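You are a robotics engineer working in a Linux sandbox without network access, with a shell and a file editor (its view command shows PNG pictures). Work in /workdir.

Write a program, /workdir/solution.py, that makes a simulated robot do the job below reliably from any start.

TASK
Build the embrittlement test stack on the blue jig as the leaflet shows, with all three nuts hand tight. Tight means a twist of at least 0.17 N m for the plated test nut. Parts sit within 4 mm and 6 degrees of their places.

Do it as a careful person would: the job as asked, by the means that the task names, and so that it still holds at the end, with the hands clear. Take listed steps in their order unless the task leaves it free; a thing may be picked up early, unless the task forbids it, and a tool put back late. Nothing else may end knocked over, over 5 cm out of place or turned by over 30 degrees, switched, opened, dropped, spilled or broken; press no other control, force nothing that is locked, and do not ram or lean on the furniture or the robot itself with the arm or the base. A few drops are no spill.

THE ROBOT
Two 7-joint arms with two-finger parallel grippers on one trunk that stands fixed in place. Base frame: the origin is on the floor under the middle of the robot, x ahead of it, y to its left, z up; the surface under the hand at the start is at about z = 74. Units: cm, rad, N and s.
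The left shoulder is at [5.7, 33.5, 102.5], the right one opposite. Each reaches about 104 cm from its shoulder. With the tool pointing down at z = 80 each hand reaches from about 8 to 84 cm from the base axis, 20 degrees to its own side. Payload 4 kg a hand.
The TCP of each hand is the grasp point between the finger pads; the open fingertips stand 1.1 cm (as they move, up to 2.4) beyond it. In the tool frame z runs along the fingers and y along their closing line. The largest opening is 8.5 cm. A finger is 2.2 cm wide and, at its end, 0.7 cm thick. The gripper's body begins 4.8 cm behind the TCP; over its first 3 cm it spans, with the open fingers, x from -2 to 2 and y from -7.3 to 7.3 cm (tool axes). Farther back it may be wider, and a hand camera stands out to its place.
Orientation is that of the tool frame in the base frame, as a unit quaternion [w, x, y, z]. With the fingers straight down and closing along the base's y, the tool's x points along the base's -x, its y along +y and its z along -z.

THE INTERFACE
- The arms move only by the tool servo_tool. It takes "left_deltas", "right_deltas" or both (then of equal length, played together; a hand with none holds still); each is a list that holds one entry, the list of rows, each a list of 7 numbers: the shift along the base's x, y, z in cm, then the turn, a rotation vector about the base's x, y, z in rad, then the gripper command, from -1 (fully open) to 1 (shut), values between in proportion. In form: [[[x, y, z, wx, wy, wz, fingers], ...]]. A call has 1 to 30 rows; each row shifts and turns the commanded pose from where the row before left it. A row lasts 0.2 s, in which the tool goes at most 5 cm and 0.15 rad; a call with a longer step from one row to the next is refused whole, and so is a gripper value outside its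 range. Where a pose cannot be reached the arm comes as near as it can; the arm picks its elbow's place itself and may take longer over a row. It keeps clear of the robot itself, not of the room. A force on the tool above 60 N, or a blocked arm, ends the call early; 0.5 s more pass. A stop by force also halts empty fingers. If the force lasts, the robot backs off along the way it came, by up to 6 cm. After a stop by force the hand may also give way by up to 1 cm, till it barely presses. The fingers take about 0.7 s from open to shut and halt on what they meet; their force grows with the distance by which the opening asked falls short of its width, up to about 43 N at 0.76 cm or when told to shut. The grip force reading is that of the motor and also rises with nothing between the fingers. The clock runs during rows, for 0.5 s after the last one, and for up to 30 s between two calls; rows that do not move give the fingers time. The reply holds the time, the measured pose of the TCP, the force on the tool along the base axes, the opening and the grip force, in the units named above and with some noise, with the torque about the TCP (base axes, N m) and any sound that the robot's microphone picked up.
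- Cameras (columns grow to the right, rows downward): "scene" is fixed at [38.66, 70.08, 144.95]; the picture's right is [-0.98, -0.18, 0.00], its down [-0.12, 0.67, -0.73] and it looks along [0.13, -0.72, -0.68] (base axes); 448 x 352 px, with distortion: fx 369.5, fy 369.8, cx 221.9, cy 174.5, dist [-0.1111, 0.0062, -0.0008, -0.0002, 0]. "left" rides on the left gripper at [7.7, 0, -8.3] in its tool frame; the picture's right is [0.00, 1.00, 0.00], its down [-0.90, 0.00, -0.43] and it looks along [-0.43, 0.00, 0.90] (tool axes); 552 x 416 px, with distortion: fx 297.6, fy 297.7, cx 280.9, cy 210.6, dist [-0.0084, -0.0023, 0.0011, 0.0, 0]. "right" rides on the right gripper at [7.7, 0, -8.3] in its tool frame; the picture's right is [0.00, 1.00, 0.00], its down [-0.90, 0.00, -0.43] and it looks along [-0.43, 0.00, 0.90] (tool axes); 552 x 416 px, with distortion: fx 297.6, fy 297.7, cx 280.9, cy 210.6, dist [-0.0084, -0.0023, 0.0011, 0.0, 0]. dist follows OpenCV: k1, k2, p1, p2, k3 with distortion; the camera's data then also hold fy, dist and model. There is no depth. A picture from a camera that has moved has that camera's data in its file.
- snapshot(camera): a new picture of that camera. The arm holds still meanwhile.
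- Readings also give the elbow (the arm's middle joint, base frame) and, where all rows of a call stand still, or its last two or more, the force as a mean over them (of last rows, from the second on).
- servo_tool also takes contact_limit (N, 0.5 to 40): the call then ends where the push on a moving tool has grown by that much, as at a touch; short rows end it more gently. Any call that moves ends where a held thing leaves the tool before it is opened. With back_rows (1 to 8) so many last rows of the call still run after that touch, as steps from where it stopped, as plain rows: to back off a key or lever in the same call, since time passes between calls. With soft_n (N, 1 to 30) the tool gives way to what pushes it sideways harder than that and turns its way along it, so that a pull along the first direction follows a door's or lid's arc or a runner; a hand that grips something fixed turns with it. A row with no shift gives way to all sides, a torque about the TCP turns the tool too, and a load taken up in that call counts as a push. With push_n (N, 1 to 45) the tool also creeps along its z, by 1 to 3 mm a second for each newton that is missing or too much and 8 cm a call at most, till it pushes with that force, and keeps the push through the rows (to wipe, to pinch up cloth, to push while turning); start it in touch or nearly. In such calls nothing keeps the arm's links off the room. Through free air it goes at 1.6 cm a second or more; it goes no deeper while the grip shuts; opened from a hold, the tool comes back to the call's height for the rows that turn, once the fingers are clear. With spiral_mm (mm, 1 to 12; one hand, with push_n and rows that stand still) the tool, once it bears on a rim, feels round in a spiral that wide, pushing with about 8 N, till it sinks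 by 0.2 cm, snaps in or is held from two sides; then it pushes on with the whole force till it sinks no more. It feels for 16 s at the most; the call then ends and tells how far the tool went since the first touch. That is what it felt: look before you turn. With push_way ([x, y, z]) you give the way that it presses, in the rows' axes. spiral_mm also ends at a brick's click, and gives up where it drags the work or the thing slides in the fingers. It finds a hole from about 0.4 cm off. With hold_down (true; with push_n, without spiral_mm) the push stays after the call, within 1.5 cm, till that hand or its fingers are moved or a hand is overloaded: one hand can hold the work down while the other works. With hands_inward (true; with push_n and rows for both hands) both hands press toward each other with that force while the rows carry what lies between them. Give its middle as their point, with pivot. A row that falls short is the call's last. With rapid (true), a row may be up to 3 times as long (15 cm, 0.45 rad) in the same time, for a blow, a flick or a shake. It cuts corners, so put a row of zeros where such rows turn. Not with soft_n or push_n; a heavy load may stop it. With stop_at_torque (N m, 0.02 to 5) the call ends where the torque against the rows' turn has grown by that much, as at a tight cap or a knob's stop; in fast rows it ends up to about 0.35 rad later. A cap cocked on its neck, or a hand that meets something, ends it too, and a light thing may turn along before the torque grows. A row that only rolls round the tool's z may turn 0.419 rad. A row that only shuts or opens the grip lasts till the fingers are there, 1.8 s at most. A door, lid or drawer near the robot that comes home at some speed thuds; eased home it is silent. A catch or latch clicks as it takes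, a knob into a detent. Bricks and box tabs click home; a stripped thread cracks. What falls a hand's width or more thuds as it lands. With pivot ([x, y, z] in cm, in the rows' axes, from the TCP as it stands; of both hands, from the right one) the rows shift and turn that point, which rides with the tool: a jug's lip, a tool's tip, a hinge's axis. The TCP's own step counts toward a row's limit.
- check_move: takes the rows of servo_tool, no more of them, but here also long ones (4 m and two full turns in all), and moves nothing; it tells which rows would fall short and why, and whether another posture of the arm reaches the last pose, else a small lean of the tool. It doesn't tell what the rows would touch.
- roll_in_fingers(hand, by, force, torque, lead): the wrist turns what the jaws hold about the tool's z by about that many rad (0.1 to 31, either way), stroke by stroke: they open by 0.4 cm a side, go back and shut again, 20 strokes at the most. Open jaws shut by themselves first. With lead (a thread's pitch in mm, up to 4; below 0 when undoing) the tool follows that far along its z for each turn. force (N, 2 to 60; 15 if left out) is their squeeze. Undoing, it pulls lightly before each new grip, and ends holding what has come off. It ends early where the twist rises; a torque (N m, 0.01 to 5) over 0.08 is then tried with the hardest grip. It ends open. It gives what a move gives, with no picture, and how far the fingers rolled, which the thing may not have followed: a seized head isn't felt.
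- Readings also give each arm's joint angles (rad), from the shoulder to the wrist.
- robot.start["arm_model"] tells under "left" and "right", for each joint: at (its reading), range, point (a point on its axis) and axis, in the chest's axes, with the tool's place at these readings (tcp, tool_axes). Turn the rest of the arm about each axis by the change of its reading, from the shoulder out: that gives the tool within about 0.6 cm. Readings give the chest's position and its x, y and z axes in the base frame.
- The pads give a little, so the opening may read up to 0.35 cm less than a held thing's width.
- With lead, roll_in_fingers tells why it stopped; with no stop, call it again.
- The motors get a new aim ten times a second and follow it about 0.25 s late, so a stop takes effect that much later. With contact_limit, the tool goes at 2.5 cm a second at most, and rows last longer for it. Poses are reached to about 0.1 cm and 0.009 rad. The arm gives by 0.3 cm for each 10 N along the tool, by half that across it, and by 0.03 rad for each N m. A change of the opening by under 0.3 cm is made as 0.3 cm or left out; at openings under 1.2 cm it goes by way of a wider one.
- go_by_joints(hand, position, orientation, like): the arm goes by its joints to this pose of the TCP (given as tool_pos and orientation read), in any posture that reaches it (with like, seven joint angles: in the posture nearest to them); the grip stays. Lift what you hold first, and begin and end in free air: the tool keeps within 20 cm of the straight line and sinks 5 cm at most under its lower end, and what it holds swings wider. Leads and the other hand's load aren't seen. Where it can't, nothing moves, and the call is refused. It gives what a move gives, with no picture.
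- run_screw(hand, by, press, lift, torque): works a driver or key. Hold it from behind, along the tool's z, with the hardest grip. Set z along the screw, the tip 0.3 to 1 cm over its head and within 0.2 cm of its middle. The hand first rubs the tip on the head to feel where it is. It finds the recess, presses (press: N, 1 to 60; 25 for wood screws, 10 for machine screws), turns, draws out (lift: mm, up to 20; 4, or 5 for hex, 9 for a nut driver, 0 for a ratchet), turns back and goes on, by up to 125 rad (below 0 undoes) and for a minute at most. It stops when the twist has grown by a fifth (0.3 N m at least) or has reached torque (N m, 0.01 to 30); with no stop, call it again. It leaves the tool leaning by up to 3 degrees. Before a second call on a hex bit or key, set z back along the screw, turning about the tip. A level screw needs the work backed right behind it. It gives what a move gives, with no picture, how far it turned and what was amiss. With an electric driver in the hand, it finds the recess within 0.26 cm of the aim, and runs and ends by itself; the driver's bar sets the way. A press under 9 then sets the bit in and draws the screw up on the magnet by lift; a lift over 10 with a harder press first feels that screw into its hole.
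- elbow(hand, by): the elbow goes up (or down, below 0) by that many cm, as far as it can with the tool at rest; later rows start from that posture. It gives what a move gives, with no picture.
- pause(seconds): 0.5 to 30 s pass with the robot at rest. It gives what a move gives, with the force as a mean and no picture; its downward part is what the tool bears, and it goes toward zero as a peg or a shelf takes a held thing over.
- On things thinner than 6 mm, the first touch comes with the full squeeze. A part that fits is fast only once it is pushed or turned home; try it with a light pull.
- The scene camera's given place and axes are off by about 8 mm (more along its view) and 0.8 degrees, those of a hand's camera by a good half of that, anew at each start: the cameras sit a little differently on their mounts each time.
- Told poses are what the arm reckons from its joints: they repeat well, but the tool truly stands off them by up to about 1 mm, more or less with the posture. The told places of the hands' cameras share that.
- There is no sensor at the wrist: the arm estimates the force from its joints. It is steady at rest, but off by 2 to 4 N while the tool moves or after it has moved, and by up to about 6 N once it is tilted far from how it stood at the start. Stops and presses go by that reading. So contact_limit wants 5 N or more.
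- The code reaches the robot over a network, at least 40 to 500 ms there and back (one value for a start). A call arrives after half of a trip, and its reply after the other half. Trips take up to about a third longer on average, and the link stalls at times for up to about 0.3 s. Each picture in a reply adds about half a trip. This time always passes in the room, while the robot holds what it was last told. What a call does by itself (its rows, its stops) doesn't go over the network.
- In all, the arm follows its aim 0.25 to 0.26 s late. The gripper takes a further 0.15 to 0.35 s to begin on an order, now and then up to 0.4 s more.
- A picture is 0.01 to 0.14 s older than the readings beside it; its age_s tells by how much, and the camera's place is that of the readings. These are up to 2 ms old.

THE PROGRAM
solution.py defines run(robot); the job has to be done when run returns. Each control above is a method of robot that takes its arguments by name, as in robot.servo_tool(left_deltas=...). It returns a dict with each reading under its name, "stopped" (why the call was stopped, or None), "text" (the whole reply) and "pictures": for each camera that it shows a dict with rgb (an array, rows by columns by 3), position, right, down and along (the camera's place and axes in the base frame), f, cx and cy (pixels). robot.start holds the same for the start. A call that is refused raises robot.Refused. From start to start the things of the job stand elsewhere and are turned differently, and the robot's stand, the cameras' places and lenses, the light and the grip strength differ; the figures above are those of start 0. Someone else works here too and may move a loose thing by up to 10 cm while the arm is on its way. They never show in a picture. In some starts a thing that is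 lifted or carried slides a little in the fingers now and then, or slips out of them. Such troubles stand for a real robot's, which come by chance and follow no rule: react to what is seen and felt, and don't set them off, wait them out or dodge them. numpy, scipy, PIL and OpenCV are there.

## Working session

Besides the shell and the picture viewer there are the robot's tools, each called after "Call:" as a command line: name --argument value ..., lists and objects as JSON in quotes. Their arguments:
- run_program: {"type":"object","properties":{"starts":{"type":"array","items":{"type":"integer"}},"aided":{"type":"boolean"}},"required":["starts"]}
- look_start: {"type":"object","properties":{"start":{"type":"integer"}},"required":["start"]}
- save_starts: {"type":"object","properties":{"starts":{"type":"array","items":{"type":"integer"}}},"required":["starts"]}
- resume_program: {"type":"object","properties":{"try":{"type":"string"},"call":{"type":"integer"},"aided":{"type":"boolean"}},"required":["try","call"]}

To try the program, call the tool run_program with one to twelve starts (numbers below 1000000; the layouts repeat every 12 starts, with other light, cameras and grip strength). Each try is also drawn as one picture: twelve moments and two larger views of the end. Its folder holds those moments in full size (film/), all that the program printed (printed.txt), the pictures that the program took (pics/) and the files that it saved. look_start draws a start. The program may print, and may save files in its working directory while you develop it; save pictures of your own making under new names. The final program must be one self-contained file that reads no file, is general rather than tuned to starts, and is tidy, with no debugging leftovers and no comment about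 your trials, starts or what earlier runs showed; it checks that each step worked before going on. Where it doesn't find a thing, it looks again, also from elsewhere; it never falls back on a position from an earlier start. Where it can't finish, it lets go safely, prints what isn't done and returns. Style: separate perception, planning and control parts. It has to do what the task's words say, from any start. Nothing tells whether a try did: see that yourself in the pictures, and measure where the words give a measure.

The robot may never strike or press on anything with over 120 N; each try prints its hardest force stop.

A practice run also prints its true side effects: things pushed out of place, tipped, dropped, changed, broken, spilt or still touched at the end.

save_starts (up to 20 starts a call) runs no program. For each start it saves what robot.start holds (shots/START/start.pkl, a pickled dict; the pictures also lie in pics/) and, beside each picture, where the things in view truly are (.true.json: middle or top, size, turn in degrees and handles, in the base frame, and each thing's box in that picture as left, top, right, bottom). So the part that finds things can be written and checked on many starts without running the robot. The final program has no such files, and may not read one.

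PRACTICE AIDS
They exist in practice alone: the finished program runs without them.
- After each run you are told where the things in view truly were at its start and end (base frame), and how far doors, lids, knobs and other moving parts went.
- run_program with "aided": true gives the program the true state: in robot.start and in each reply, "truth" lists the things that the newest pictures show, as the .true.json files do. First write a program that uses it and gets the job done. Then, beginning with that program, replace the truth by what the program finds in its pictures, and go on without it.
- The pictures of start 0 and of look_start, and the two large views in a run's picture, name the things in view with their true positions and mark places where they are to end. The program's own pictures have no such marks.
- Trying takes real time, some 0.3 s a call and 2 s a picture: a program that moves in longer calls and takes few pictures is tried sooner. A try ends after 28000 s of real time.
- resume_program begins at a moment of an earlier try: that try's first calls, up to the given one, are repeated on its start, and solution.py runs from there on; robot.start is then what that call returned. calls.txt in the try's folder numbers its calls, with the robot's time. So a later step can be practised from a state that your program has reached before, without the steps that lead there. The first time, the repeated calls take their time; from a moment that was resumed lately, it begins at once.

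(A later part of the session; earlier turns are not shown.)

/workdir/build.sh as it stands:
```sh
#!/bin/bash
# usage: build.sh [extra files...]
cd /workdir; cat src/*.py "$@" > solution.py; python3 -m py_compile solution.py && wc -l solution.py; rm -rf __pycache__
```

```bash
cd /workdir; cat src/f_plan.py src/g_control.py
```

```text
# ======================================================================================
# Planning
# ======================================================================================

SIDES = {"left": 1, "right": -1}
DOWN = np.diag([-1.0, 1.0, -1.0])       # fingers down, closing along y
FLIP = Pose(R=np.diag([1.0, -1.0, -1.0]))
OPEN = 8.5
BOLT_TOP = 7.95                         # above the middle of the jig


def attitude(yaw, lean):
    """Tool axes from the turn about the vertical and the rotation that then leans the tool."""
    return rot(lean) @ rot(UP * yaw) @ DOWN


class Reach:
    """Where one arm can put its tool, and how it gets there without winding up its wrist."""

    def __init__(self, start, side):
        model = start["arm_model"][side]
        shoulder, elbow, wrist = np.array(model["point"])[1::2]
        self.side, self.sign = side, SIDES[side]
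        self.shoulder = start["chest position"] + shoulder @ np.array(start["chest axes"])
        self.upper, self.fore, self.hand = norm(elbow - shoulder), norm(wrist - elbow), norm(model["tcp"] - wrist)

    def span(self, tool):
        """From the shoulder to the wrist."""
        return tool.p - self.hand * tool.axis - self.shoulder

    def slack(self, tool):
        return self.upper + self.fore - norm(self.span(tool))

    def angles(self, tool):
        """The lean, the yaw within the last joint's travel, and that yaw as seen from the shoulder."""
        lean = unit(cross(tool.axis, UP)) * angle_between(tool.axis, -UP)
        outward = bearing(self.span(tool))
        spin = (self.sign * (bearing(-rot(-lean) @ tool.R[:, 0]) - outward) + 0.5) % (2 * np.pi) - 0.5
        return lean, outward + self.sign * spin, spin

    def strain(self, tool, lift=0.0):
        """How awkward a pose is, with the room to lift the tool from it; infinite out of reach."""
        span = self.span(tool)
        length, slack = norm(span), min(self.slack(tool), self.slack(tool.raised(lift)) + 0.3)
        if slack < 1.2 or length < 32:
            return np.inf
        spin = self.angles(tool)[2] / DEG
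        dip = np.arccos((self.fore ** 2 + length ** 2 - self.upper ** 2) / (2 * self.fore * length))
        forearm = rot(unit(cross(UP, span)) * dip) @ span
        bend = angle_between(forearm, tool.axis) / DEG
        if not (10 < spin < 310 and 15 < bend < 110):
            return np.inf
        return 0.3 * max(0, 5 - slack) + 0.04 * max(0, 35 - spin) + 0.002 * spin + 0.05 * max(0, 35 - bend)

    def within(self, tool):
        """The pose, drawn toward the shoulder if it lies too far out."""
        inward = -unit(self.span(tool) * [1, 1, 0])
        return tool.shifted(inward * 1.2 * max(0, 0.9 - self.slack(tool)))

    def path(self, start, goal, step, turn):
        """Poses after the start up to the goal, at most a step and a turn apart."""
        (lean_a, yaw_a, _), (lean_b, yaw_b, _) = self.angles(start), self.angles(goal)
        if start.angle_to(goal) < 0.3:
            yaw_b = yaw_a + wrap(yaw_b - yaw_a)
        count = int(max(norm(goal.p - start.p) / step, (abs(yaw_b - yaw_a) + norm(lean_b - lean_a)) / turn)) + 1
        return [Pose(start.p + t * (goal.p - start.p), attitude(yaw_a + t * (yaw_b - yaw_a), lean_a + t * (lean_b - lean_a)))
                for t in np.arange(1, count + 1) / count]


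class Room:
    """The obstacles near a place."""

    def __init__(self, world, centre, reach, but=None):
        def near(points):
            return points[np.linalg.norm(points[:, :2] - centre[:2], axis=1) < reach + 0.8 * (points[:, 2] - world.table)]
        things = world.around(centre, reach + 8, but) + world.stands + [world.board]
        self.world = world
        self.hard = near(np.vstack([world.leaflet] + [thing.skin for thing in things]))
        self.soft = near(world.hull.points)

    def headroom(self, tool, gap):
        """Height of the hand above the table or the board."""
        corners = tool(hand_corners(gap))
        return float(np.min(corners[:, 2] - self.world.ground(corners, 0.1)))

    def clearance(self, tool, gap, load=None, cloth_too=False):
        points = np.vstack([self.hard, self.soft]) if cloth_too else self.hard
        points = tool.local(points)
        points = points[points[:, 2] < (5 if load is None else 14)]
        if not len(points):
            return 3.0
        nearest = hand_distance(points, gap).min()
        if load is not None:
            nearest = min(nearest, load.shape.distance(load.pose.local(points)).min())
        return min(float(nearest), 3.0)

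    def cloth_cost(self, tool, gap):
        """Grows with the cloth that the hand would push into or have between its fingers."""
        points = tool.local(self.soft)
        points = points[points[:, 2] < 3.5]
        if not len(points):
            return 0.0
        pinched = (np.abs(points[:, 0]) < 1.7) & (np.abs(points[:, 1]) < gap / 2 + 1.2) & (points[:, 2] > -2)
        return 1.2 * np.sqrt(np.sum(hand_distance(points, gap) < 0.5) + 6 * np.sum(pinched))

    def cloth_in_sight(self, eye, target):
        sight = unit(eye - target)
        rel = self.soft - target
        return bool(np.any((rel @ sight > 1.5) & (np.linalg.norm(np.cross(rel, sight), axis=1) < 0.7)))


def lowest(tool, gap, load=None):
    """Height of the lowest point of the hand and what it holds."""
    points = hand_corners(gap) if load is None else np.vstack([hand_corners(gap), load.pose(load.shape.corners)])
    return float(tool(points)[:, 2].min())


def route(reach, world, start, goal, gap, load):
    """Waypoints from one tool pose to another: up, across above everything, and down."""
    floor = world.jig.p[2] + BOLT_TOP + 1.3
    hang = max(pose.p[2] - lowest(pose, gap, load) for pose in [start] + reach.path(start, goal, 100, 0.4))
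    room = Room(world, (start.p + goal.p) / 2, norm(goal.p - start.p) / 2 + 10)
    for height in floor + hang + np.arange(0, 19, 2.0):
        a, b = (reach.within(pose.raised(max(0, height - pose.p[2]))) for pose in (start, goal))
        if all(room.clearance(pose, gap, load, cloth_too=True) > 1.0 for pose in reach.path(a, b, 4, 0.5)[:-1]):
            break
    return [a, b, goal]


def viewpoint(reach, world, start, target, distance, taken=(), spin=None):
    """A tool pose that has the target in the middle of the picture, from a side not yet taken."""
    outward = bearing(target - reach.shoulder)
    room = Room(world, target, distance)
    yaw_now = reach.angles(start)[1]
    options = []
    for farther, lean, turn in itertools.product((0, 4, 9, 15), (0, 12, 24), range(30, 301, 30)):
        yaw = outward + reach.sign * turn * DEG
        R = attitude(yaw, heading(outward - np.pi / 2) * lean * DEG)
        sight = -R @ MOUNT.axis
        tool = Pose(target + (distance + farther) * sight - R @ MOUNT.p, R)
        cost = reach.strain(tool) + 0.15 * farther + 0.03 * lean
        cost += 0.2 * abs(yaw - yaw_now) if spin is None else 0.03 * abs(turn - spin)
        cost += sum(8 * max(0, 1 - angle_between(sight, old - target) / 0.55) for old in taken)
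        if cost < np.inf and lowest(tool, OPEN) > world.table + 10.5:
            options.append((cost + 3 * room.cloth_in_sight(tool(MOUNT.p), target), tool))
    for _, tool in sorted(options, key=lambda option: option[0]):
        if room.clearance(tool, OPEN, cloth_too=True) > 1.5:
            return tool
    return None


# A way to hold a kind of thing: the place on its axis, how far the fingertips go beyond it, the
# stretch of the axis along which it can be pinched, its width there, the closing directions
# (degrees from its x axis) and a cost.
Hold = namedtuple("Hold", "z depth low high width turns cost")
ALL_ROUND, FLATS, CORNERS = range(0, 360, 15), range(0, 360, 60), range(30, 360, 60)
HOLDS = {
    "bolt": [Hold(2.5, 1.15, -2.7, 3.6, 1.6, ALL_ROUND, 0), Hold(0.8, 1.0, -2.7, 3.6, 1.6, ALL_ROUND, 0.6),
             Hold(-1.3, 1.0, -2.7, 3.6, 1.6, ALL_ROUND, 1.2), Hold(-3.4, 0.9, -3.75, -2.75, 2.4, FLATS, 2),
             Hold(-3.4, 0.9, -3.75, -2.75, 2.77, CORNERS, 2.5)],
    "plate": [Hold(0, 0.42, -0.5, 0.5, 4.0, (90, 270), 0)],
    "sleeve": [Hold(0, 0.65, -1.25, 1.25, 2.9, ALL_ROUND, 0), Hold(0, -0.15, -1.25, 1.25, 2.9, ALL_ROUND, 0.8)],
    "washer": [Hold(0, 0.32, -0.2, 0.2, 3.2, ALL_ROUND, 0)],
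    "nut": [Hold(0, 0.45, -0.75, 0.75, 2.4, FLATS, 0), Hold(0, 0.0, -0.75, 0.75, 2.4, FLATS, 1.5),
            Hold(0, 0.45, -0.75, 0.75, 2.77, CORNERS, 1), Hold(0, 0.0, -0.75, 0.75, 2.77, CORNERS, 2.5)],
}
SLANTS = [0] + [side * angle for angle in (5, 10, 15, 22, 30, *range(40, 141, 10)) for side in (-1, 1)]
SEAT_TURNS = {"bolt": FLATS, "plate": (0, 180)}
SEAT_SLANT = {"nut": 4, "washer": 12}   # degrees between the tool and the axis; 18 for the others
LET_GO_TILT = {"bolt": 3, "sleeve": 14}  # degrees from which a thing falls onto its foot; 24 for the others
DETOUR = 6.0                            # cost of setting a thing down to take it anew

Grasp = namedtuple("Grasp", "reach tool opening width load")
Placing = namedtuple("Placing", "cost seat goal")


def upright_in_hand(load):
    """The same held thing, with its axis toward the wrist if both its ends are alike."""
    return load.at(load.pose @ FLIP) if load.kind != "bolt" and load.pose.axis[2] > 0 else load


def can_seat(load):
    """Whether a thing is held straight enough to go onto the stack."""
    load = upright_in_hand(load)
    on_flats = abs(wrap(bearing(load.pose.R[1]), np.pi / 3)) < 0.15
    return angle_between(load.pose.axis, -UP) < SEAT_SLANT.get(load.kind, 18) * DEG and (on_flats or load.kind != "nut")


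def hover_height(world, goal, load):
    """How far above its goal a thing is held to be looked at: just clear of the bolts."""
    return world.jig.p[2] + BOLT_TOP + 1.6 - load.at(goal).skin[:, 2].min()


class Placer:
    """Chooses where a held thing goes: into one of the free seats, or to a clear spot on the table."""

    def __init__(self, world, seats, spoilt=()):
        self.world, self.seats = world, seats
        self.at_jig = Room(world, world.jig.p, 16)
        spots = world.board.pose(at_height(grid(3.0, 18, 4.6) + [0, -22], -0.5))
        middle = spots.mean(0)
        self.at_spots = Room(world, middle, 35)
        taken = np.vstack([self.at_spots.hard, self.at_spots.soft, *spoilt])
        free = cKDTree(taken[:, :2]).query(spots[:, :2])[0]
        merit = np.minimum(free, 9) - 0.08 * np.abs(spots[:, 1])
        self.spots = [spots[merit.argmax()]]
        self.spots.append(spots[np.argmax(merit - 20 * (np.linalg.norm(spots - self.spots[0], axis=1) < 8))])

    def seatings(self, reach, load):
        for seat in self.seats if can_seat(load) else ():
            lift = hover_height(self.world, seat.pose, load)
            for turn in SEAT_TURNS.get(load.kind, ALL_ROUND):
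                goal = seat.pose @ Pose(R=rot(UP * turn * DEG))
                yield Placing(reach.strain(goal @ load.pose.inverse(), lift), seat, goal)

    def set_downs(self, reach, load):
        held = DOWN @ load.pose.R
        slant = angle_between(held[:, 2], UP)
        hinge = unit(cross(UP, held[:, 2]))
        most = LET_GO_TILT.get(load.kind, 24) * DEG
        tilts = [(0, 0)] + [(share * most, 1.5 * share) for share in (0.5, 1) if slant > 0.5]
        if slant > 0.7 and load.kind in ("bolt", "sleeve", "nut"):
            tilts.append((RESTS[load.kind][1][0] * DEG, 1.3 * DETOUR))
        for tilt, cost in tilts:
            if abs(tilt - slant) < 58 * DEG:
                R = rot(hinge * (tilt - slant)) @ held
                foot = (load.shape.corners @ R.T)[:, 2].min()
                for spot, turn in itertools.product(self.spots, range(0, 360, 30)):
                    goal = Pose(spot - UP * foot, rot(UP * turn * DEG) @ R)
                    strain = reach.strain(goal @ load.pose.inverse(), 9)
                    yield Placing(DETOUR + cost + 2 * abs(tilt - slant) ** 2 + strain, None, goal)

    def placings(self, reach, load, width):
        """The ways to put a thing (upright in the hand) down, the cheapest first."""
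        gap = width + 1.0
        for options in (self.seatings, self.set_downs):
            for placing in sorted((p for p in options(reach, load) if p.cost < np.inf), key=lambda p: p.cost):
                room = self.at_jig if placing.seat else self.at_spots
                tool = (placing.goal @ load.pose.inverse()).raised(0.6)
                if room.headroom(tool, gap) > 0 and room.clearance(tool, gap, None if placing.seat else load) > 0.05:
                    yield placing


def grip_poses(thing):
    """Tool poses that pinch a thing, each with its hold and a cost."""
    axis = thing.pose.axis
    for hold in HOLDS[thing.kind]:
        if thing.kind == "bolt" and axis[2] > 0.7 and hold.z < 2:
            continue
        first = thing.pose.R[:, 0] if hold.turns is not ALL_ROUND or axis[2] > 0.99 else unit(cross(axis, UP))
        for turn in hold.turns:
            closing = rot(axis * turn * DEG) @ first
            roll = abs(np.arcsin(np.clip(closing[2], -1, 1))) / DEG
            for slant in SLANTS if roll < (36 if hold.turns is not ALL_ROUND else 20) else ():
                along = rot(closing * slant * DEG) @ -axis
                lean = angle_between(along, -UP) / DEG
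                if lean < 58:
                    tcp = thing.p + hold.z * axis + (hold.depth - fingertip(hold.width)) * along
                    tool = Pose(tcp, np.array([cross(closing, along), closing, along]).T)
                    yield tool, hold, hold.cost + 0.04 * lean + 0.05 * roll


def way_out(tool):
    """The most upward direction in which the fingers can slide past a thing."""
    closing = tool.R[:, 1]
    return unit(UP - closing[2] * closing)


def workable_grasp(reach, room, thing, tool, hold):
    """The grasp at this pose, kept off the table, and its cost; None if it can't be made."""
    out = way_out(tool)
    least = 0.12 if thing.kind in ("washer", "plate") else 0.25
    tool = tool.shifted(out * max(0, least - room.headroom(tool, hold.width)) / out[2])
    load = thing.at(tool.inverse() @ thing.pose)
    line = load.pose(np.outer(np.linspace(hold.low, hold.high, 40), UP))
    pinched = np.mean((np.abs(line[:, 0]) < 1.1) & (line[:, 2] < fingertip(hold.width))) * (hold.high - hold.low)
    share = pinched / min(hold.high - hold.low, 1.6)
    if share < 0.45 or hand_distance(load.skin, hold.width + 0.5).min() < 0.08:
        return None
    options = []
    for spare, cost in ((1.8, 0), (1.2, 0.3), (0.7, 1.2)):
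        opening = hold.width + spare
        clear = room.clearance(tool, opening)
        if clear > 0.1 and room.headroom(tool, opening) > 0.1:
            cost += 4 * max(0, 0.6 - clear) + 4 * max(0, 0.8 - share) + room.cloth_cost(tool, opening)
            options.append((cost, Grasp(reach, tool, opening, hold.width, load)))
    return min(options, key=lambda option: option[0], default=None)


def grasps(reaches, world, thing, placer, failed=()):
    """Grasps of a thing with the best placing that each allows, the cheapest first."""
    room, order, queue = Room(world, thing.p, 14, thing), itertools.count(), []
    for tool, hold, cost in grip_poses(thing):
        detour = 0 if can_seat(thing.at(tool.inverse() @ thing.pose)) else DETOUR
        cost += sum(3 for old in failed if norm(old.p - tool.p) < 2 and old.angle_to(tool) < 0.4)
        for reach in reaches:
            total = cost + reach.strain(tool, 9) + 0.01 * abs(thing.p[1] - reach.shoulder[1])
            if total < np.inf:
                queue.append((total + detour, next(order), "pose", detour, (reach, room, thing, tool, hold)))
    heapq.heapify(queue)
    while queue:
        cost, _, stage, detour, item = heapq.heappop(queue)
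        if stage == "pose":
            option = workable_grasp(*item)
            if option:
                heapq.heappush(queue, (cost + option[0], next(order), "grasp", detour, option[1]))
        elif stage == "grasp":
            placing = next(placer.placings(item.reach, upright_in_hand(item.load), item.width), None)
            if placing:
                heapq.heappush(queue, (cost - detour + placing.cost, next(order), "whole", 0, (item, placing)))
        else:
            yield item


# ======================================================================================
# Control
# ======================================================================================

class Mishap(Exception):
    """A step went wrong and can be tried anew."""


class GiveUp(Exception):
    """The job can't be finished."""


class Arm:
    """One arm with its gripper and its camera."""

    POSTURE = [-0.7, 0.5, -1.0, 1.6, 0.45, 1.3, 1.8]    # elbow up and out, the wrist unwound
    SHUT = 0.0

    def __init__(self, robot, side):
        self.robot, self.side = robot, side
        self.reach, self.camera = Reach(robot.start, side), Camera()
        self.rest = Pose([34, 42 * SIDES[side], 106], attitude(0.9 * SIDES[side], np.zeros(3)))
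        self.load, self.width = None, None      # the held thing in the tool frame, and its width
        self.read(robot.start)
        self.opening = min(self.gap, OPEN)

    def read(self, reply):
        w, x, y, z = reply[f"{self.side}_orientation"]
        self.pose = Pose(reply[f"{self.side}_tool_pos"], Rotation.from_quat([x, y, z, w]).as_matrix())
        self.gap, self.joints = reply[f"{self.side}_finger_gap"], np.array(reply[f"{self.side}_joint angles"])

    def call(self, control, **arguments):
        """Runs one control of the robot; a held thing has to be there still afterwards."""
        try:
            reply = getattr(self.robot, control)(**arguments)
        except self.robot.Refused as reason:
            raise Mishap(f"{control} was refused: {reason}") from reason
        self.read(reply)
        if self.load and (self.gap < self.width - 0.75 or "left the" in (reply["stopped"] or "")):
            kind, self.load = self.load.kind, None
            raise Mishap(f"the {kind} slipped out of the {self.side} hand")
        return reply

    def rows(self, waypoints, step, turn):
        poses = [self.pose]
        for waypoint in waypoints:
            poses += self.reach.path(poses[-1], waypoint, step, turn)
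        fingers = 1 - 2 * self.opening / OPEN
        return [[*map(float, b.p - a.p), *map(float, rotvec(b.R @ a.R.T)), fingers] for a, b in zip(poses, poses[1:])]

    def still(self, count):
        return [[0.0] * 6 + [1 - 2 * self.opening / OPEN]] * count

    def play(self, rows, **options):
        """Plays rows in as many calls as they need; tells why they were stopped, if they were."""
        for i in range(0, len(rows), 30):
            stopped = self.call("servo_tool", **{f"{self.side}_deltas": [rows[i:i + 30]]}, **options)["stopped"]
            if stopped:
                return stopped
        return None

    def can_follow(self, *waypoints):
        rows = self.rows(waypoints, 25, 0.8)
        try:
            return not any("fall short" in key for key in self.robot.check_move(**{f"{self.side}_deltas": [rows[:30]]}))
        except self.robot.Refused:
            return False

    def move(self, *waypoints, step=4.0):
        """Goes through free air."""
        stopped = self.play(self.rows(waypoints, step, 0.135) + self.still(1))
        if stopped:
            raise Mishap(f"the {self.side} arm was stopped: {stopped}")

    def feel(self, *waypoints, force=8.0):
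        """Goes slowly, till the last waypoint or a touch; tells whether it touched."""
        return bool(self.play(self.rows(waypoints, 0.35, 0.03), contact_limit=force))

    def route(self, world, goal, start=None):
        return route(self.reach, world, start or self.pose, goal, max(self.gap, self.opening), self.load)

    def travel(self, world, goal):
        self.move(*self.route(world, goal), step=3.0 if self.load else 4.5)

    def arrive(self, world, goal):
        """Travels to a pose that has to be met."""
        self.travel(world, goal)
        if norm(self.pose.p - goal.p) > 0.8 or self.pose.angle_to(goal) > 0.06:
            raise Mishap(f"the {self.side} arm fell short")

    def set_fingers(self, opening):
        self.opening = opening
        self.play(self.still(3))

    def let_go(self, spare=1.2):
        self.load = None
        self.set_fingers(min(self.gap + spare, OPEN))

    def find_hole(self):
        """Feels round on a rim for the hole, then presses in."""
        self.play(self.still(3), push_n=10.0, spiral_mm=5.0, push_way=[0.0, 0.0, -1.0])

    def screw(self, torque):
        """Turns what is between the fingers clockwise for a while; tells whether the torque was reached."""
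        self.load = None
        reply = self.call("roll_in_fingers", hand=self.side, by=31.0, force=20.0, torque=torque, lead=2.0)
        self.opening = self.gap
        return "torque asked" in (reply["stopped"] or "")

    def look(self, known=None):
        picture = self.robot.snapshot(camera=self.side)["pictures"][self.side]
        if self.load and known is not None:
            known = known + [self.load.at(self.pose @ self.load.pose)]
        return View(picture, self.camera, self.pose.p, self.gap, known)

    def go_by_joints(self, goal):
        x, y, z, w = map(float, Rotation.from_matrix(goal.R).as_quat())
        self.call("go_by_joints", hand=self.side, position=list(map(float, goal.p)), orientation=[w, x, y, z],
                  like=self.POSTURE)

    def park(self, world):
        """Goes out of the other arm's way, and back into its usual posture."""
        if norm(self.pose.p - self.rest.p) > 3:
            self.travel(world, self.rest)
        if np.abs(self.joints - self.POSTURE).max() > 1.2:
            self.go_by_joints(self.rest)
```

```bash
cd /workdir; cat src/h_job.py; cat dev/debug.py dev/only1.py dev/only5.py dev/mont.py dev/lab.py
```

```text
# ======================================================================================
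# The job
# ======================================================================================

Layer = namedtuple("Layer", "name kind slots height")   # height of its middle above the jig's middle
LAYERS = [
    Layer("the bolts", "bolt", SLOTS, 4.2), Layer("the lower plate", "plate", (0,), 1.95),
    Layer("the sleeves", "sleeve", SLOTS, 3.7), Layer("the upper plate", "plate", (0,), 5.45),
    Layer("the washers", "washer", SLOTS, 6.15), Layer("the nuts", "nut", SLOTS, 7.1),
]
NUT_RUN = 1.2       # from where a nut meets the thread down to its washer
TORQUE = 0.38       # N m: hand tight, and well over the 0.17 asked


class Job:
    def __init__(self, robot):
        self.arms = {side: Arm(robot, side) for side in SIDES}
        self.world = None
        self.working = None         # the arm that is not parked
        self.lead = None            # where the part that was last handled is likely to be
        self.failed_grasps = []

    def use(self, arm):
        if self.working not in (None, arm):
            self.working.park(self.world)
        self.working = arm
        return arm

    # ---- looking ----

    def look_at(self, arm, target, distance, taken=(), spin=None):
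        """A list with the view of a target, or an empty one where the arm can't get to see it."""
        tool = viewpoint(arm.reach, self.world, arm.pose, target, distance, taken, spin)
        if tool is None:
            return []
        self.use(arm).opening = OPEN
        arm.travel(self.world, tool)
        return [arm.look(self.world.coloured())]

    def nearest_arm(self, point):
        return min(self.arms.values(), key=lambda arm: norm(point - arm.reach.shoulder) - 8 * (arm is self.working))

    def examine(self, point, distance=22.0, reach=12.0, wanted=None, taken=()):
        """Looks at a place from two sides and brings the world up to date there."""
        arm, views = self.nearest_arm(point), []
        for _ in range(2):
            views += self.look_at(arm, point, distance, [*taken, *(view.pose.p for view in views)])
        if views:
            self.world.review(views, point, reach, wanted)
        return views

    def spot_jig(self):
        for x, y, height, yaw in ((46, 6, 104, 0.0), (50, -6, 102, 0.4), (42, 16, 108, 0.0), (56, 8, 102, 1.2)):
            for arm in self.arms.values():
                arm.opening = OPEN
                arm.move(Pose([x, y * arm.reach.sign, height], attitude(yaw * arm.reach.sign, np.zeros(3))))
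                jig = find_jig(arm.look())
                if jig:
                    self.working = arm
                    return jig
                arm.move(arm.rest)
        raise GiveUp("the blue jig is not to be seen")

    def measure_jig(self, arm):
        """Calibrates an arm's camera on the jig, whose height it takes by a light touch."""
        views = []
        for distance, spin in ((27, 30), (22, 120), (25, 210), (22, 300), (22, 60)):
            views += self.look_at(arm, self.world.jig.p + 1.3 * UP, distance, spin=spin)
        jig = calibrate(views, self.world.jig)
        touches = [Pose(jig.pose([slot * PITCH / 2, 0, 1.3 + fingertip(0)]), attitude(jig.pose.yaw + turn, np.zeros(3)))
                   for slot in (-1, 1) for turn in (-np.pi / 2, np.pi / 2)]
        touch = min(touches, key=lambda tool: arm.reach.strain(tool, 9))
        if arm.reach.strain(touch, 9) < np.inf:
            arm.opening = arm.SHUT
            arm.arrive(self.world, touch.raised(1.3))
            if arm.feel(touch.raised(-0.9), force=7.0) and arm.pose.p[2] < touch.p[2] + 0.8:
                jig = calibrate(views, jig.at(jig.pose.raised(arm.pose.p[2] - touch.p[2])), height_known=True)
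            arm.move(touch.raised(8))
        return jig, views

    def sweep(self, arm, distance, spins, shift=0.0):
        """Views of an arm's half of the table."""
        places = [(-21, 10), (3, 8), (3, 26), (1, 44), (-20, 36)]
        views = []
        for (back, along), spin in zip(places, itertools.cycle(spins)):
            target = self.world.board.pose([-arm.reach.sign * (along + shift), back, 0.5])
            views += self.look_at(arm, target, distance, spin=spin)
        return views

    def survey(self):
        """Finds the jig, calibrates both cameras and finds all the loose things."""
        for arm in self.arms.values():
            arm.go_by_joints(arm.rest)
        self.world = World(self.spot_jig())
        jigs, views = [], []
        for arm in sorted(self.arms.values(), key=lambda arm: arm is not self.working):
            jig, close_views = self.measure_jig(arm)
            jigs.append(jig.pose)
            self.world = World(jig)
            views += close_views + self.sweep(arm, 33, (30, 90, 30, 60, 120))
        middle = Pose(np.mean([jig.p for jig in jigs], 0), rot(UP * np.mean([jig.yaw for jig in jigs])))
        self.world = World(Thing("jig", middle))
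        views = [view.afresh(self.world.coloured()) for view in views]
        self.world.hull.carve(views)
        self.world.discover(views)

    def candidates(self, kind):
        """Parts of a kind, each freshly seen from close by; looks ever wider when none is left."""
        def confirmed():
            examined = []
            while True:
                waiting = [t for t in self.world.loose(kind) if all(norm(t.p - p) > 1.5 for p in examined)]
                if not waiting:
                    return
                place = min(waiting, key=lambda t: self.lead is None or norm(t.p - self.lead) > 12).p
                self.examine(place)
                found = [t for t in self.world.loose(kind) if norm(t.p - place) < 2.5]
                examined += [place] + [t.p for t in found[:1]]
                if not found:
                    self.lead = place
                yield from found[:1]

        yield from confirmed()
        taken = []
        for distance in (27, 34) if self.lead is not None else ():
            taken += [view.pose.p for view in self.examine(self.lead, distance, distance - 10, kind, taken)]
            yield from confirmed()
        for distance, spins, shift in ((33, (120, 30), 0), (26, (60, 150), -6), (26, (210, 30), 5)):
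            for arm in self.arms.values():
                views = self.sweep(arm, distance, spins, shift)
                self.world.hull.carve(views)
                self.world.discover(views, wanted=kind)
                yield from confirmed()

    # ---- handling ----

    def choose_grasp(self, kind, seats):
        reaches = [arm.reach for arm in self.arms.values()]
        for thing in self.candidates(kind):
            options = grasps(reaches, self.world, thing, Placer(self.world, seats), self.failed_grasps)
            for grasp, placing in itertools.islice(options, 25):
                arm = self.use(self.arms[grasp.reach.side])
                there = (placing.goal @ upright_in_hand(grasp.load).pose.inverse()).raised(4)
                if arm.can_follow(*arm.route(self.world, grasp.tool), *arm.route(self.world, there, grasp.tool)):
                    return arm, thing, grasp
        raise GiveUp(f"no {kind} is to be found within reach")

    def pick(self, arm, thing, grasp):
        self.lead = thing.p
        out = way_out(grasp.tool)
        clear = max(thing.skin[:, 2].max() + 0.6 - lowest(grasp.tool, grasp.opening), 1.0) / out[2]
        arm.opening = grasp.opening
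        arm.arrive(self.world, grasp.tool.shifted(out * (clear + 2)))
        view, others = arm.look(self.world.coloured()), self.world.around(thing.p, 8, thing)
        seen = thing
        if Trace(view, thing, others).share > 0.35:
            prior = firmness([0.15, 0.15, 0.005], [1e-4, 1e-4, 0.02])
            seen = judge(fit(thing, [view], prior, others), [view], others)
            if seen.score < 0.5:
                raise Mishap(f"the {thing.kind} is no longer where it was")
        tool = seen.pose @ grasp.load.pose.inverse()
        self.failed_grasps.append(grasp.tool)
        arm.move(tool.shifted(out * clear))
        if arm.feel(tool.shifted(out * (clear - 0.2)), tool) and norm(arm.pose.p - tool.p) > 0.35:
            raise Mishap(f"the fingers met something beside the {thing.kind}")
        arm.set_fingers(arm.SHUT)
        if abs(arm.gap - grasp.width) > 0.45:
            arm.set_fingers(grasp.opening)
            raise Mishap(f"the fingers did not close on the {thing.kind}")
        self.failed_grasps.pop()
        self.world.take(thing)
        held = arm.pose.inverse() @ seen.pose
        arm.load = upright_in_hand(thing.at(Pose(held.p * [1, 0, 1], grasp.load.pose.R)))
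        arm.width = arm.gap
        arm.move(arm.pose.shifted(out * 2.5), step=1.0)

    def present(self, arm, seats, spoilt):
        """Carries the held thing to just above where it goes, and sees how it sits in the fingers."""
        for _ in range(3):
            for placing in itertools.islice(Placer(self.world, seats, spoilt).placings(arm.reach, arm.load, arm.width), 15):
                tool = placing.goal @ arm.load.pose.inverse()
                hover = tool.raised(hover_height(self.world, placing.goal, arm.load) if placing.seat else 4)
                if arm.can_follow(*arm.route(self.world, hover), tool):
                    break
            else:
                raise Mishap(f"there is no way to put the {arm.load.kind} down")
            arm.arrive(self.world, hover)
            view, before = arm.look(self.world.coloured()), arm.load.pose
            arm.load = upright_in_hand(in_hand(view, arm.load))
            if norm(arm.load.p - before.p) < 0.6 and angle_between(arm.load.pose.axis, before.axis) < 4 * DEG:
                break
        return placing, view

    def set_down(self, arm, goal):
        """Stands the held thing on the table; tells whether the table was there to take it."""
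        thing, tool = arm.load.at(goal), goal @ arm.load.pose.inverse()
        arm.move(tool.raised(1.5), step=1.5)
        touched = arm.feel(tool.raised(-1.0), force=7.0)
        if not touched or arm.pose.p[2] > tool.p[2] + 1.0:
            arm.move(tool.raised(4), step=1.5)
            return False
        arm.let_go(1.8)
        arm.move(arm.pose.raised(thing.skin[:, 2].max() + 1.5 - lowest(arm.pose, arm.opening)), step=2.0)
        self.world.things.append(thing)
        self.lead = thing.p
        return True

    def insert(self, arm, goal, view):
        """Lowers the held thing into its pocket or over its bolts; tells whether it went in."""
        kind, world = arm.load.kind, self.world
        hiding = [arm.load.at(view.tool @ arm.load.pose)] + [t for t in world.around(goal.p, 12) if t in world.things]
        goal = goal.shifted(common_shift([world.jig, *world.stack], view, hiding))
        if kind == "nut":
            goal = goal.raised(NUT_RUN)
        rim = world.jig.p[2] + (1.3 if kind == "bolt" else BOLT_TOP) - arm.load.at(goal).skin[:, 2].min()
        tool = goal @ arm.load.pose.inverse()

        def short():
            return arm.pose.p[2] - tool.p[2]

        arm.move(tool.raised(rim + 0.7), step=1.5)
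        arm.feel(tool.raised(rim + 0.5), tool.raised(-0.5))
        if short() > max(rim - 0.6, 0.22):
            arm.find_hole()
        if 0.5 < short() < rim - 0.6:
            arm.feel(arm.pose.raised(-short() - 0.5), force=16.0)
        if short() < max(rim - 0.8, 0.3):
            return True
        arm.move(arm.pose.raised(rim + 1.5 - short()), step=1.0)
        return False

    def deliver(self, arm, seats):
        """Puts the held thing into a seat, which is returned, or else sets it down to be taken anew."""
        spoilt = []
        for attempt in range(6):
            placing, view = self.present(arm, seats if attempt < 3 else [], spoilt)
            if placing.seat and self.insert(arm, placing.goal, view):
                return placing.seat
            if not placing.seat:
                if self.set_down(arm, placing.goal):
                    return None
                spoilt.append(placing.goal.p)
        raise Mishap(f"the {arm.load.kind} could not be put down")

    def tighten(self, arm):
        """Runs the nut between the fingers down its bolt; tells whether it came tight."""
        return any(arm.screw(TORQUE) for _ in range(5))

    def seated(self, seat, views):
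        """The part in a seat as the views show it, or None if it isn't properly there."""
        others = self.world.around(seat.p, 10)
        turns = [seat.at(seat.pose @ Pose(R=rot(UP * turn * DEG))) for turn in (range(0, 60, 12) if seat.kind == "nut" else [0])]
        prior = firmness([0.04, 0.04, 0.5], [0.01, 0.01, 0.2])
        part, = best_of([judge(fit(turn, views, prior, others), views, others) for turn in turns], 1)
        if part.score > 0.55 and norm(part.p - seat.p) < 0.35 and angle_between(part.pose.axis, UP) < 4 * DEG:
            return seat.at(Pose(seat.p, rot(UP * part.pose.yaw)))
        return None

    def confirm(self, arm, seat):
        """Looks at a seat, from up to three sides; a part that sits in it joins the stack."""
        taken = []
        for _ in range(3):
            views = self.look_at(arm, seat.p, 20, taken)
            taken += [view.pose.p for view in views]
            part = self.seated(seat, views)
            if part:
                self.world.stack.append(part)
                return True
        return False

    def add_part(self, kind, seats):
        """Brings one part a step nearer to its seat; returns the seat once it is filled."""
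        arm, thing, grasp = self.choose_grasp(kind, seats)
        self.pick(arm, thing, grasp)
        seat = self.deliver(arm, seats)
        if seat is None:
            return None
        self.lead = seat.p
        if kind == "nut":
            tight = self.tighten(arm)
        else:
            tight = True
            arm.let_go()
        arm.move(arm.pose.raised(self.world.jig.p[2] + BOLT_TOP + 1.5 - lowest(arm.pose, arm.opening)), step=2.0)
        if not (tight and self.confirm(arm, seat)):
            raise Mishap(f"the {kind} does not sit as it should")
        self.lead = None
        return seat

    def recover(self):
        """Gets the working hand empty and clear of everything."""
        arm = self.working
        if arm.load:
            self.deliver(arm, [])
        elif arm.gap < 0.5 and lowest(arm.pose, arm.gap) > self.world.table + 2:
            self.lead = np.r_[arm.pose.p[:2], self.world.table + 1]
        arm.move(arm.reach.within(arm.pose.raised(max(0, self.world.table + 11 - lowest(arm.pose, arm.gap)))), step=2.0)

    def build(self, layer):
        seats = [Thing(layer.kind, self.world.jig.pose @ Pose([slot * PITCH, 0, layer.height])) for slot in layer.slots]
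        troubled = False
        for _ in range(6 + 5 * len(seats)):
            try:
                if troubled:
                    self.recover()
                troubled = False
                filled = self.add_part(layer.kind, seats)
                seats = [seat for seat in seats if seat is not filled]
            except Mishap as mishap:
                print(f"Trying anew: {mishap}")
                troubled = True
            if not seats:
                return
        raise GiveUp(f"too many attempts at {layer.name} failed")

    def withdraw(self):
        """Lets go of anything held, and takes both hands away."""
        try:
            if self.world and self.working:
                self.recover()
                self.working.park(self.world)
        except Mishap as mishap:
            print(f"The hands could not be taken away: {mishap}")


def run(robot):
    job, to_do = Job(robot), list(LAYERS)
    try:
        job.survey()
        while to_do:
            job.build(to_do[0])
            print(f"Done: {to_do.pop(0).name}")
    except (GiveUp, Mishap) as reason:
        print(f"Not done: {', '.join(layer.name for layer in to_do)} ({reason})")
    job.withdraw()


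# ---------------- dev only ----------------
import time as _time, pickle as _pickle
np.set_printoptions(precision=2,suppress=True,linewidth=220)
_LOG=open('log.txt','w'); _T0=_time.time(); _S={'t':0,'n':0,'truth':[],'views':[]}
_KIND={'plated test bolt':'bolt','spacer sleeve':'sleeve','plated test nut':'nut','hardened washer':'washer','hardened plate':'plate','bolt jig':'jig'}
def _log(*a): print('[%d %4.0f %4.0f]'%(_S['n'],_S['t'],_time.time()-_T0),*a,file=_LOG,flush=True)
def _true(kind,p):
    c=[t for t in _S['truth'] if _KIND.get(t['name'])==kind]
    if not c: return ''
    t=min(c,key=lambda t:norm(t['centre']-p)); return 'err%s tilt %s yaw %s'%(p-t['centre'],t['tilt'],t['yaw'])
def _th(t): return '%s%s t%.0f y%.0f s%.2f e%.1f'%(t.kind,t.p,angle_between(t.pose.axis,UP)/DEG,t.pose.yaw/DEG,t.score,t.evidence)
class _Robot:
    def __init__(s,r): s.r=r; s.start=r.start; s.Refused=r.Refused
    def __getattr__(s,name):
        def f(**k):
            _S['n']+=1
            r=getattr(s.r,name)(**k)
            _S['t']=r.get('t',_S['t'])
            if r.get('truth'): _S['truth']=r['truth']
            opts={a:b for a,b in k.items() if not a.endswith('deltas')}
            side=k.get('hand') or ('left' if 'left_deltas' in k else 'right')
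            if name=='check_move':
                if 'fall short' in r['text']: _log('   check',r['text'][:260])
            elif name!='snapshot' and (opts or r['stopped']):
                _log('   ',name,opts if name=='servo_tool' else (r.get('fingers rolled'),r[side+'_joint angles'] if name=='go_by_joints' else ''),r[side+'_tool_pos'],'gap',r[side+'_finger_gap'],'F',r[side+'_contact_force'],(r['stopped'] or '').replace('the force on the tool changed by as much as was asked; the commanded pose now lies on the row\'s line, as far along as the tool got','TOUCH')[:300],
                  {a:b for a,b in r.items() if 'spiral_mm' in k and not a.startswith(('left','right','chest')) and a not in('t','text','stopped','truth','pictures')} or '')
            return r
        return f
def _wrap(owner,name,after=None,before=None):
    g=owner[name] if isinstance(owner,dict) else getattr(owner,name)
    def f(*a,**k):
        if before: before(*a,**k)
        try: r=g(*a,**k)
        except Mishap as e:
            if not getattr(e,'seen',0): e.seen=1; _log('MISHAP',name,e)
            raise
        if after: after(r,*a,**k)
        return r
    if isinstance(owner,dict): owner[name]=f
    else: setattr(owner,name,f)
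def _look(v,arm,*a,**k):
    v.n=_S['n']
    _pickle.dump(dict(picture={a:b for a,b in v.picture.items() if a!='rgb'},side=arm.side,tcp=v.tool.p,gap=v.gap,error=(arm.camera.error.p,arm.camera.error.R),cast=arm.camera.cast,
        load=arm.load and (arm.load.kind,arm.load.p,arm.load.pose.R),truth=_S['truth'],
        world=_S['job'].world and {k:[(t.kind,t.p,t.pose.R,t.score,t.evidence) for t in ts] for k,ts in (('jig',[_S['job'].world.jig]),('stack',_S['job'].world.stack),('things',_S['job'].world.things))}),open('views.pkl','ab'))
_wrap(Arm,'look',_look)
_G=globals()
_wrap(_G,'find_jig',lambda r,v:_log('find_jig',r and _th(r),r and _true('jig',r.p)))
_wrap(_G,'calibrate',lambda r,vs,*a,**k:_log('calibrate',len(vs),_th(r),_true('jig',r.p),'cam',vs[0].camera.error.p,rotvec(vs[0].camera.error.R)/DEG,'cast %.2f'%vs[0].camera.cast))
_wrap(Job,'survey',lambda r,j:[_log('  found',_th(t)) for t in sorted(j.world.things,key=lambda t:t.kind)]+[_log('hull',len(j.world.hull.points))])
_wrap(Job,'examine',lambda r,j,p,*a,**k:_log('examine',p,a[:3],[v.n for v in r],[_th(t)+' '+_true(t.kind,t.p) for t in j.world.things if norm(t.p-p)<(3 if not a else 14)]))
_wrap(Job,'sweep',lambda r,j,arm,*a:_log('sweep',arm.side,a,[v.n for v in r]))
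def _gr(r,j,*a):
    arm,t,g=r; l,y,s=arm.reach.angles(g.tool)
    _log('grasp',arm.side,_th(t),'tcp',g.tool.p,'lean %.0f spin %.0f open %.1f w %.1f slack %.1f'%(norm(l)/DEG,s/DEG,g.opening,g.width,arm.reach.slack(g.tool)),'seat' if can_seat(g.load) else 'DETOUR')
_wrap(Job,'choose_grasp',_gr)
_wrap(Job,'pick',lambda r,j,arm,t,g:_log('picked gap',arm.gap,'load',arm.load.p,_true(t.kind,arm.pose(arm.load.p))))
def _ih(r,v,load): _log('in_hand',v.n,'d',r.p-load.p,'rot',rotvec(r.pose.R@load.pose.R.T)/DEG,'s%.2f'%r.score,_true(r.kind,v.tool(r.p)))
_wrap(_G,'in_hand',_ih)
_wrap(_G,'common_shift',lambda r,ts,*a:_log('shift',r,_true('jig',ts[0].p+r)))
_wrap(Job,'present',lambda r,j,arm,*a:_log('present','seat' if r[0].seat else 'table',r[0].goal.p,'lean %.0f'%(norm(arm.reach.angles(arm.pose)[0])/DEG)))
_wrap(Job,'insert',lambda r,j,arm,g,v:_log('insert',r,'off',arm.pose(arm.load.p)-g.p,_true(arm.load.kind,g.p)))
_wrap(Job,'set_down',lambda r,j,arm,g:_log('set_down',r))
_wrap(Job,'confirm',lambda r,j,arm,s:_log('confirm',r,_true(s.kind,s.p)))
_wrap(Job,'add_part'); _wrap(Job,'recover',None,lambda j:_log('recover'))
_oseated=Job.seated
def _seated(j,seat,views):
    keep=_G['best_of']; got=[]
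    _G['best_of']=lambda ts,n:(got.extend(keep(ts,n)),keep(ts,n))[1]
    try: r=_oseated(j,seat,views)
    finally: _G['best_of']=keep
    _log('seated',[v.n for v in views],bool(r),'d',got[0].p-seat.p,'tilt %.1f s%.2f'%(angle_between(got[0].pose.axis,UP)/DEG,got[0].score)); return r
Job.seated=_seated
_oinit=Job.__init__
def _init(j,r): _oinit(j,r); _S['job']=j
Job.__init__=_init
_run=run
def run(robot):
    cv2.setNumThreads(1)
    _run(_Robot(robot)); _log('end'); print('calls',_S['n'],'sim',_S['t'],'real %.0f cpu %.0f'%(_time.time()-_T0,_time.process_time()))
del LAYERS[1:]
del LAYERS[5:]
import cv2,glob,numpy as np,sys
def mont(files,out,cols=3,scale=1.0,crop=None):
    ims=[]
    for f in files:
        im=cv2.imread(f) if isinstance(f,str) else f
        if crop: im=im[crop[1]:crop[3],crop[0]:crop[2]]
        im=cv2.resize(im,None,fx=scale,fy=scale,interpolation=cv2.INTER_CUBIC if scale>1 else cv2.INTER_AREA)
        if isinstance(f,str): cv2.putText(im,f.split('/')[-1][:-4],(3,14),0,0.5,(0,255,0),1)
        ims.append(im)
    h=max(i.shape[0] for i in ims); w=max(i.shape[1] for i in ims)
    ims=[np.pad(i,((0,h-i.shape[0]),(0,w-i.shape[1]),(0,0))) for i in ims]
    while len(ims)%cols: ims.append(ims[0]*0)
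    cv2.imwrite(out,np.vstack([np.hstack(ims[i:i+cols]) for i in range(0,len(ims),cols)]))
if __name__=='__main__':
    run=sys.argv[1]; f=sorted(glob.glob(f'runs/{run}*/pics/*.png'))[3:]
    sel=eval('f['+sys.argv[2]+']') if ':' in sys.argv[2] else [x for x in f if int(x.split('/')[-1].split('_')[0]) in eval('['+sys.argv[2]+']')]
    mont(sel,'v/a.png',int(sys.argv[3]) if len(sys.argv)>3 else 3,float(sys.argv[4]) if len(sys.argv)>4 else 1.0, eval(sys.argv[5]) if len(sys.argv)>5 else None)
import pickle,sys,glob,os
import numpy as np, cv2
np.set_printoptions(precision=3,suppress=True,linewidth=200)
sys.path.insert(0,'/workdir/dev')
from mont import mont
for f in sorted(glob.glob('/workdir/src/*.py')): exec(compile(open(f).read(),f,'exec'))
def load(run):
    st,D,T=pickle.load(open(f'/workdir/runs/{run}/data.pkl','rb'))
    cams={'left':Camera(),'right':Camera()}; V={'left':[],'right':[]}
    for side,r,sn in D: V[side].append(View(sn['pictures'][side],cams[side],r[side+'_tool_pos'],r[side+'_finger_gap']))
    return st,V,T
def draw(view,things,s=3,crop=None,others=()):
    im=cv2.resize(view.rgb[...,::-1],None,fx=s,fy=s,interpolation=cv2.INTER_CUBIC)
    for t in things:
        tr=Trace(view,t,others)
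        for u in tr.uv: cv2.circle(im,tuple(int(round(x*16)) for x in (u+.5)*s-.5),14,(0,0,255),-1,cv2.LINE_AA,4)
    if crop:
        c=np.clip((view.project(things[0].p)).astype(int),crop,view.size-crop)*s; w=crop*s
        im=im[c[1]-w:c[1]+w,c[0]-w:c[0]+w]
    return im
KIND={'plated test bolt':'bolt','spacer sleeve':'sleeve','plated test nut':'nut','hardened washer':'washer','hardened plate':'plate','bolt jig':'jig'}
def true_things(T):
    out=[]
    for t in T:
        if t['name'] in KIND:
            th=Thing(KIND[t['name']],Pose(t['centre'],rot(UP*t['yaw']*DEG))); th.tilt=t['tilt']; th.yawdeg=t['yaw']; out.append(th)
    return out
def calibrated(run):
    st,V,T=load(run); TT=true_things(T); J=[t for t in TT if t.kind=='jig'][0]; jj={}
    for side in V: jj[side]=calibrate(V[side][:5],J,[t for t in TT if t.kind=='bolt' and t.tilt<10],True)
    for side in V:
        cam=V[side][0].camera; cam.jig=jj[side]; pts=jj[side].pose([[x,y,1.3] for x in (-8,-2.75,2.75,8) for y in (-1.5,0,1.5)])
        cam.cast=float(np.median([sample(v.tint,v.project(pts))[:,0] for v in V[side][:5]]))-0.6
        for v in V[side]:
            for k in ('cloth','tint','under_cloth','own_fingers'): v.__dict__.pop(k,None)
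    return st,V,TT,jj
RUNS=['010_start%d'%i for i in (0,3,5,7,9,10)]
```

```bash
cd /workdir; ./build.sh dev/debug.py dev/only1.py
```

```text
1808 solution.py
```

Call:
run_program --starts '[4]' --aided true

```text
start 4: the program ran to its end; ended at 271 s after 138 calls; force stops 0; side effects: none; picture: runs/011_start4/film.png
truly, at the start (base frame, cm): hardened plate middle [69.5, 5.0, 76.3], turned -90.0 degrees; hardened plate middle [69.5, -15.0, 76.3], turned -90.0 degrees; plated test bolt middle [75.6, -2.0, 78.7], turned 157.0 degrees; spacer sleeve middle [63.5, 8.4, 76.2], turned -9.0 degrees; hardened washer middle [58.0, -20.5, 76.0], turned -90.0 degrees; plated test bolt middle [70.4, 23.6, 78.7], turned 76.0 degrees; spacer sleeve middle [77.0, 7.2, 76.2], turned 53.0 degrees; hardened washer middle [58.0, -27.0, 76.0], turned -90.0 degrees; plated test bolt middle [65.2, 25.2, 78.7], turned 121.0 degrees; spacer sleeve middle [76.3, 19.1, 76.2], turned 122.0 degrees; hardened washer middle [58.0, -33.5, 76.0], turned -90.0 degrees; plated test nut middle [77.2, -28.6, 75.7], turned -145.0 degrees; plated test nut middle [67.3, -42.1, 74.7], turned 38.0 degrees; plated test nut middle [67.9, -33.1, 75.7], turned 123.0 degrees; bolt jig middle [59.5, -5.0, 76.3], turned -90.0 degrees; beige kit board middle [66.5, -5.0, 75.0], turned -90.0 degrees
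truly, at the end (base frame, cm): hardened plate middle [69.5, 5.0, 76.3], turned -90.0 degrees; hardened plate middle [69.5, -15.0, 76.3], turned -90.0 degrees; plated test bolt middle [59.5, -10.5, 80.5], turned -89.0 degrees; spacer sleeve middle [63.5, 8.4, 76.2], turned -9.0 degrees; hardened washer middle [58.0, -20.5, 76.0], turned -90.0 degrees; plated test bolt middle [59.5, -5.0, 80.5], turned 29.0 degrees; spacer sleeve middle [77.0, 7.2, 76.2], turned 53.0 degrees; hardened washer middle [58.0, -27.0, 76.0], turned -90.0 degrees; spacer sleeve middle [76.3, 19.1, 76.2], turned 122.0 degrees; hardened washer middle [58.0, -33.5, 76.0], turned -90.0 degrees; plated test nut middle [77.2, -28.6, 75.7], turned -145.0 degrees; plated test nut middle [67.3, -42.1, 74.7], turned 38.0 degrees; plated test nut middle [67.9, -33.1, 75.7], turned 123.0 degrees; blue t-shirt middle [66.2, 42.2, 78.4], its own corners (two of the hem, then the upper outer ends) [[67.0, 32.8, 74.3], [64.4, 43.2, 74.2], [79.1, 34.1, 75.2], [60.3, 35.3, 74.1]], the middle of its top edge [69.4, 53.2, 74.5], 12% lying open; yellow duster middle [61.7, -53.9, 75.8], its own corners [[65.4, -46.7, 74.1], [69.5, -58.1, 74.1], [64.3, -61.4, 75.6], [53.5, -54.9, 74.1]], 23% lying open
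Done: the bolts
calls 138 sim 270.9 real 286 cpu 50
```

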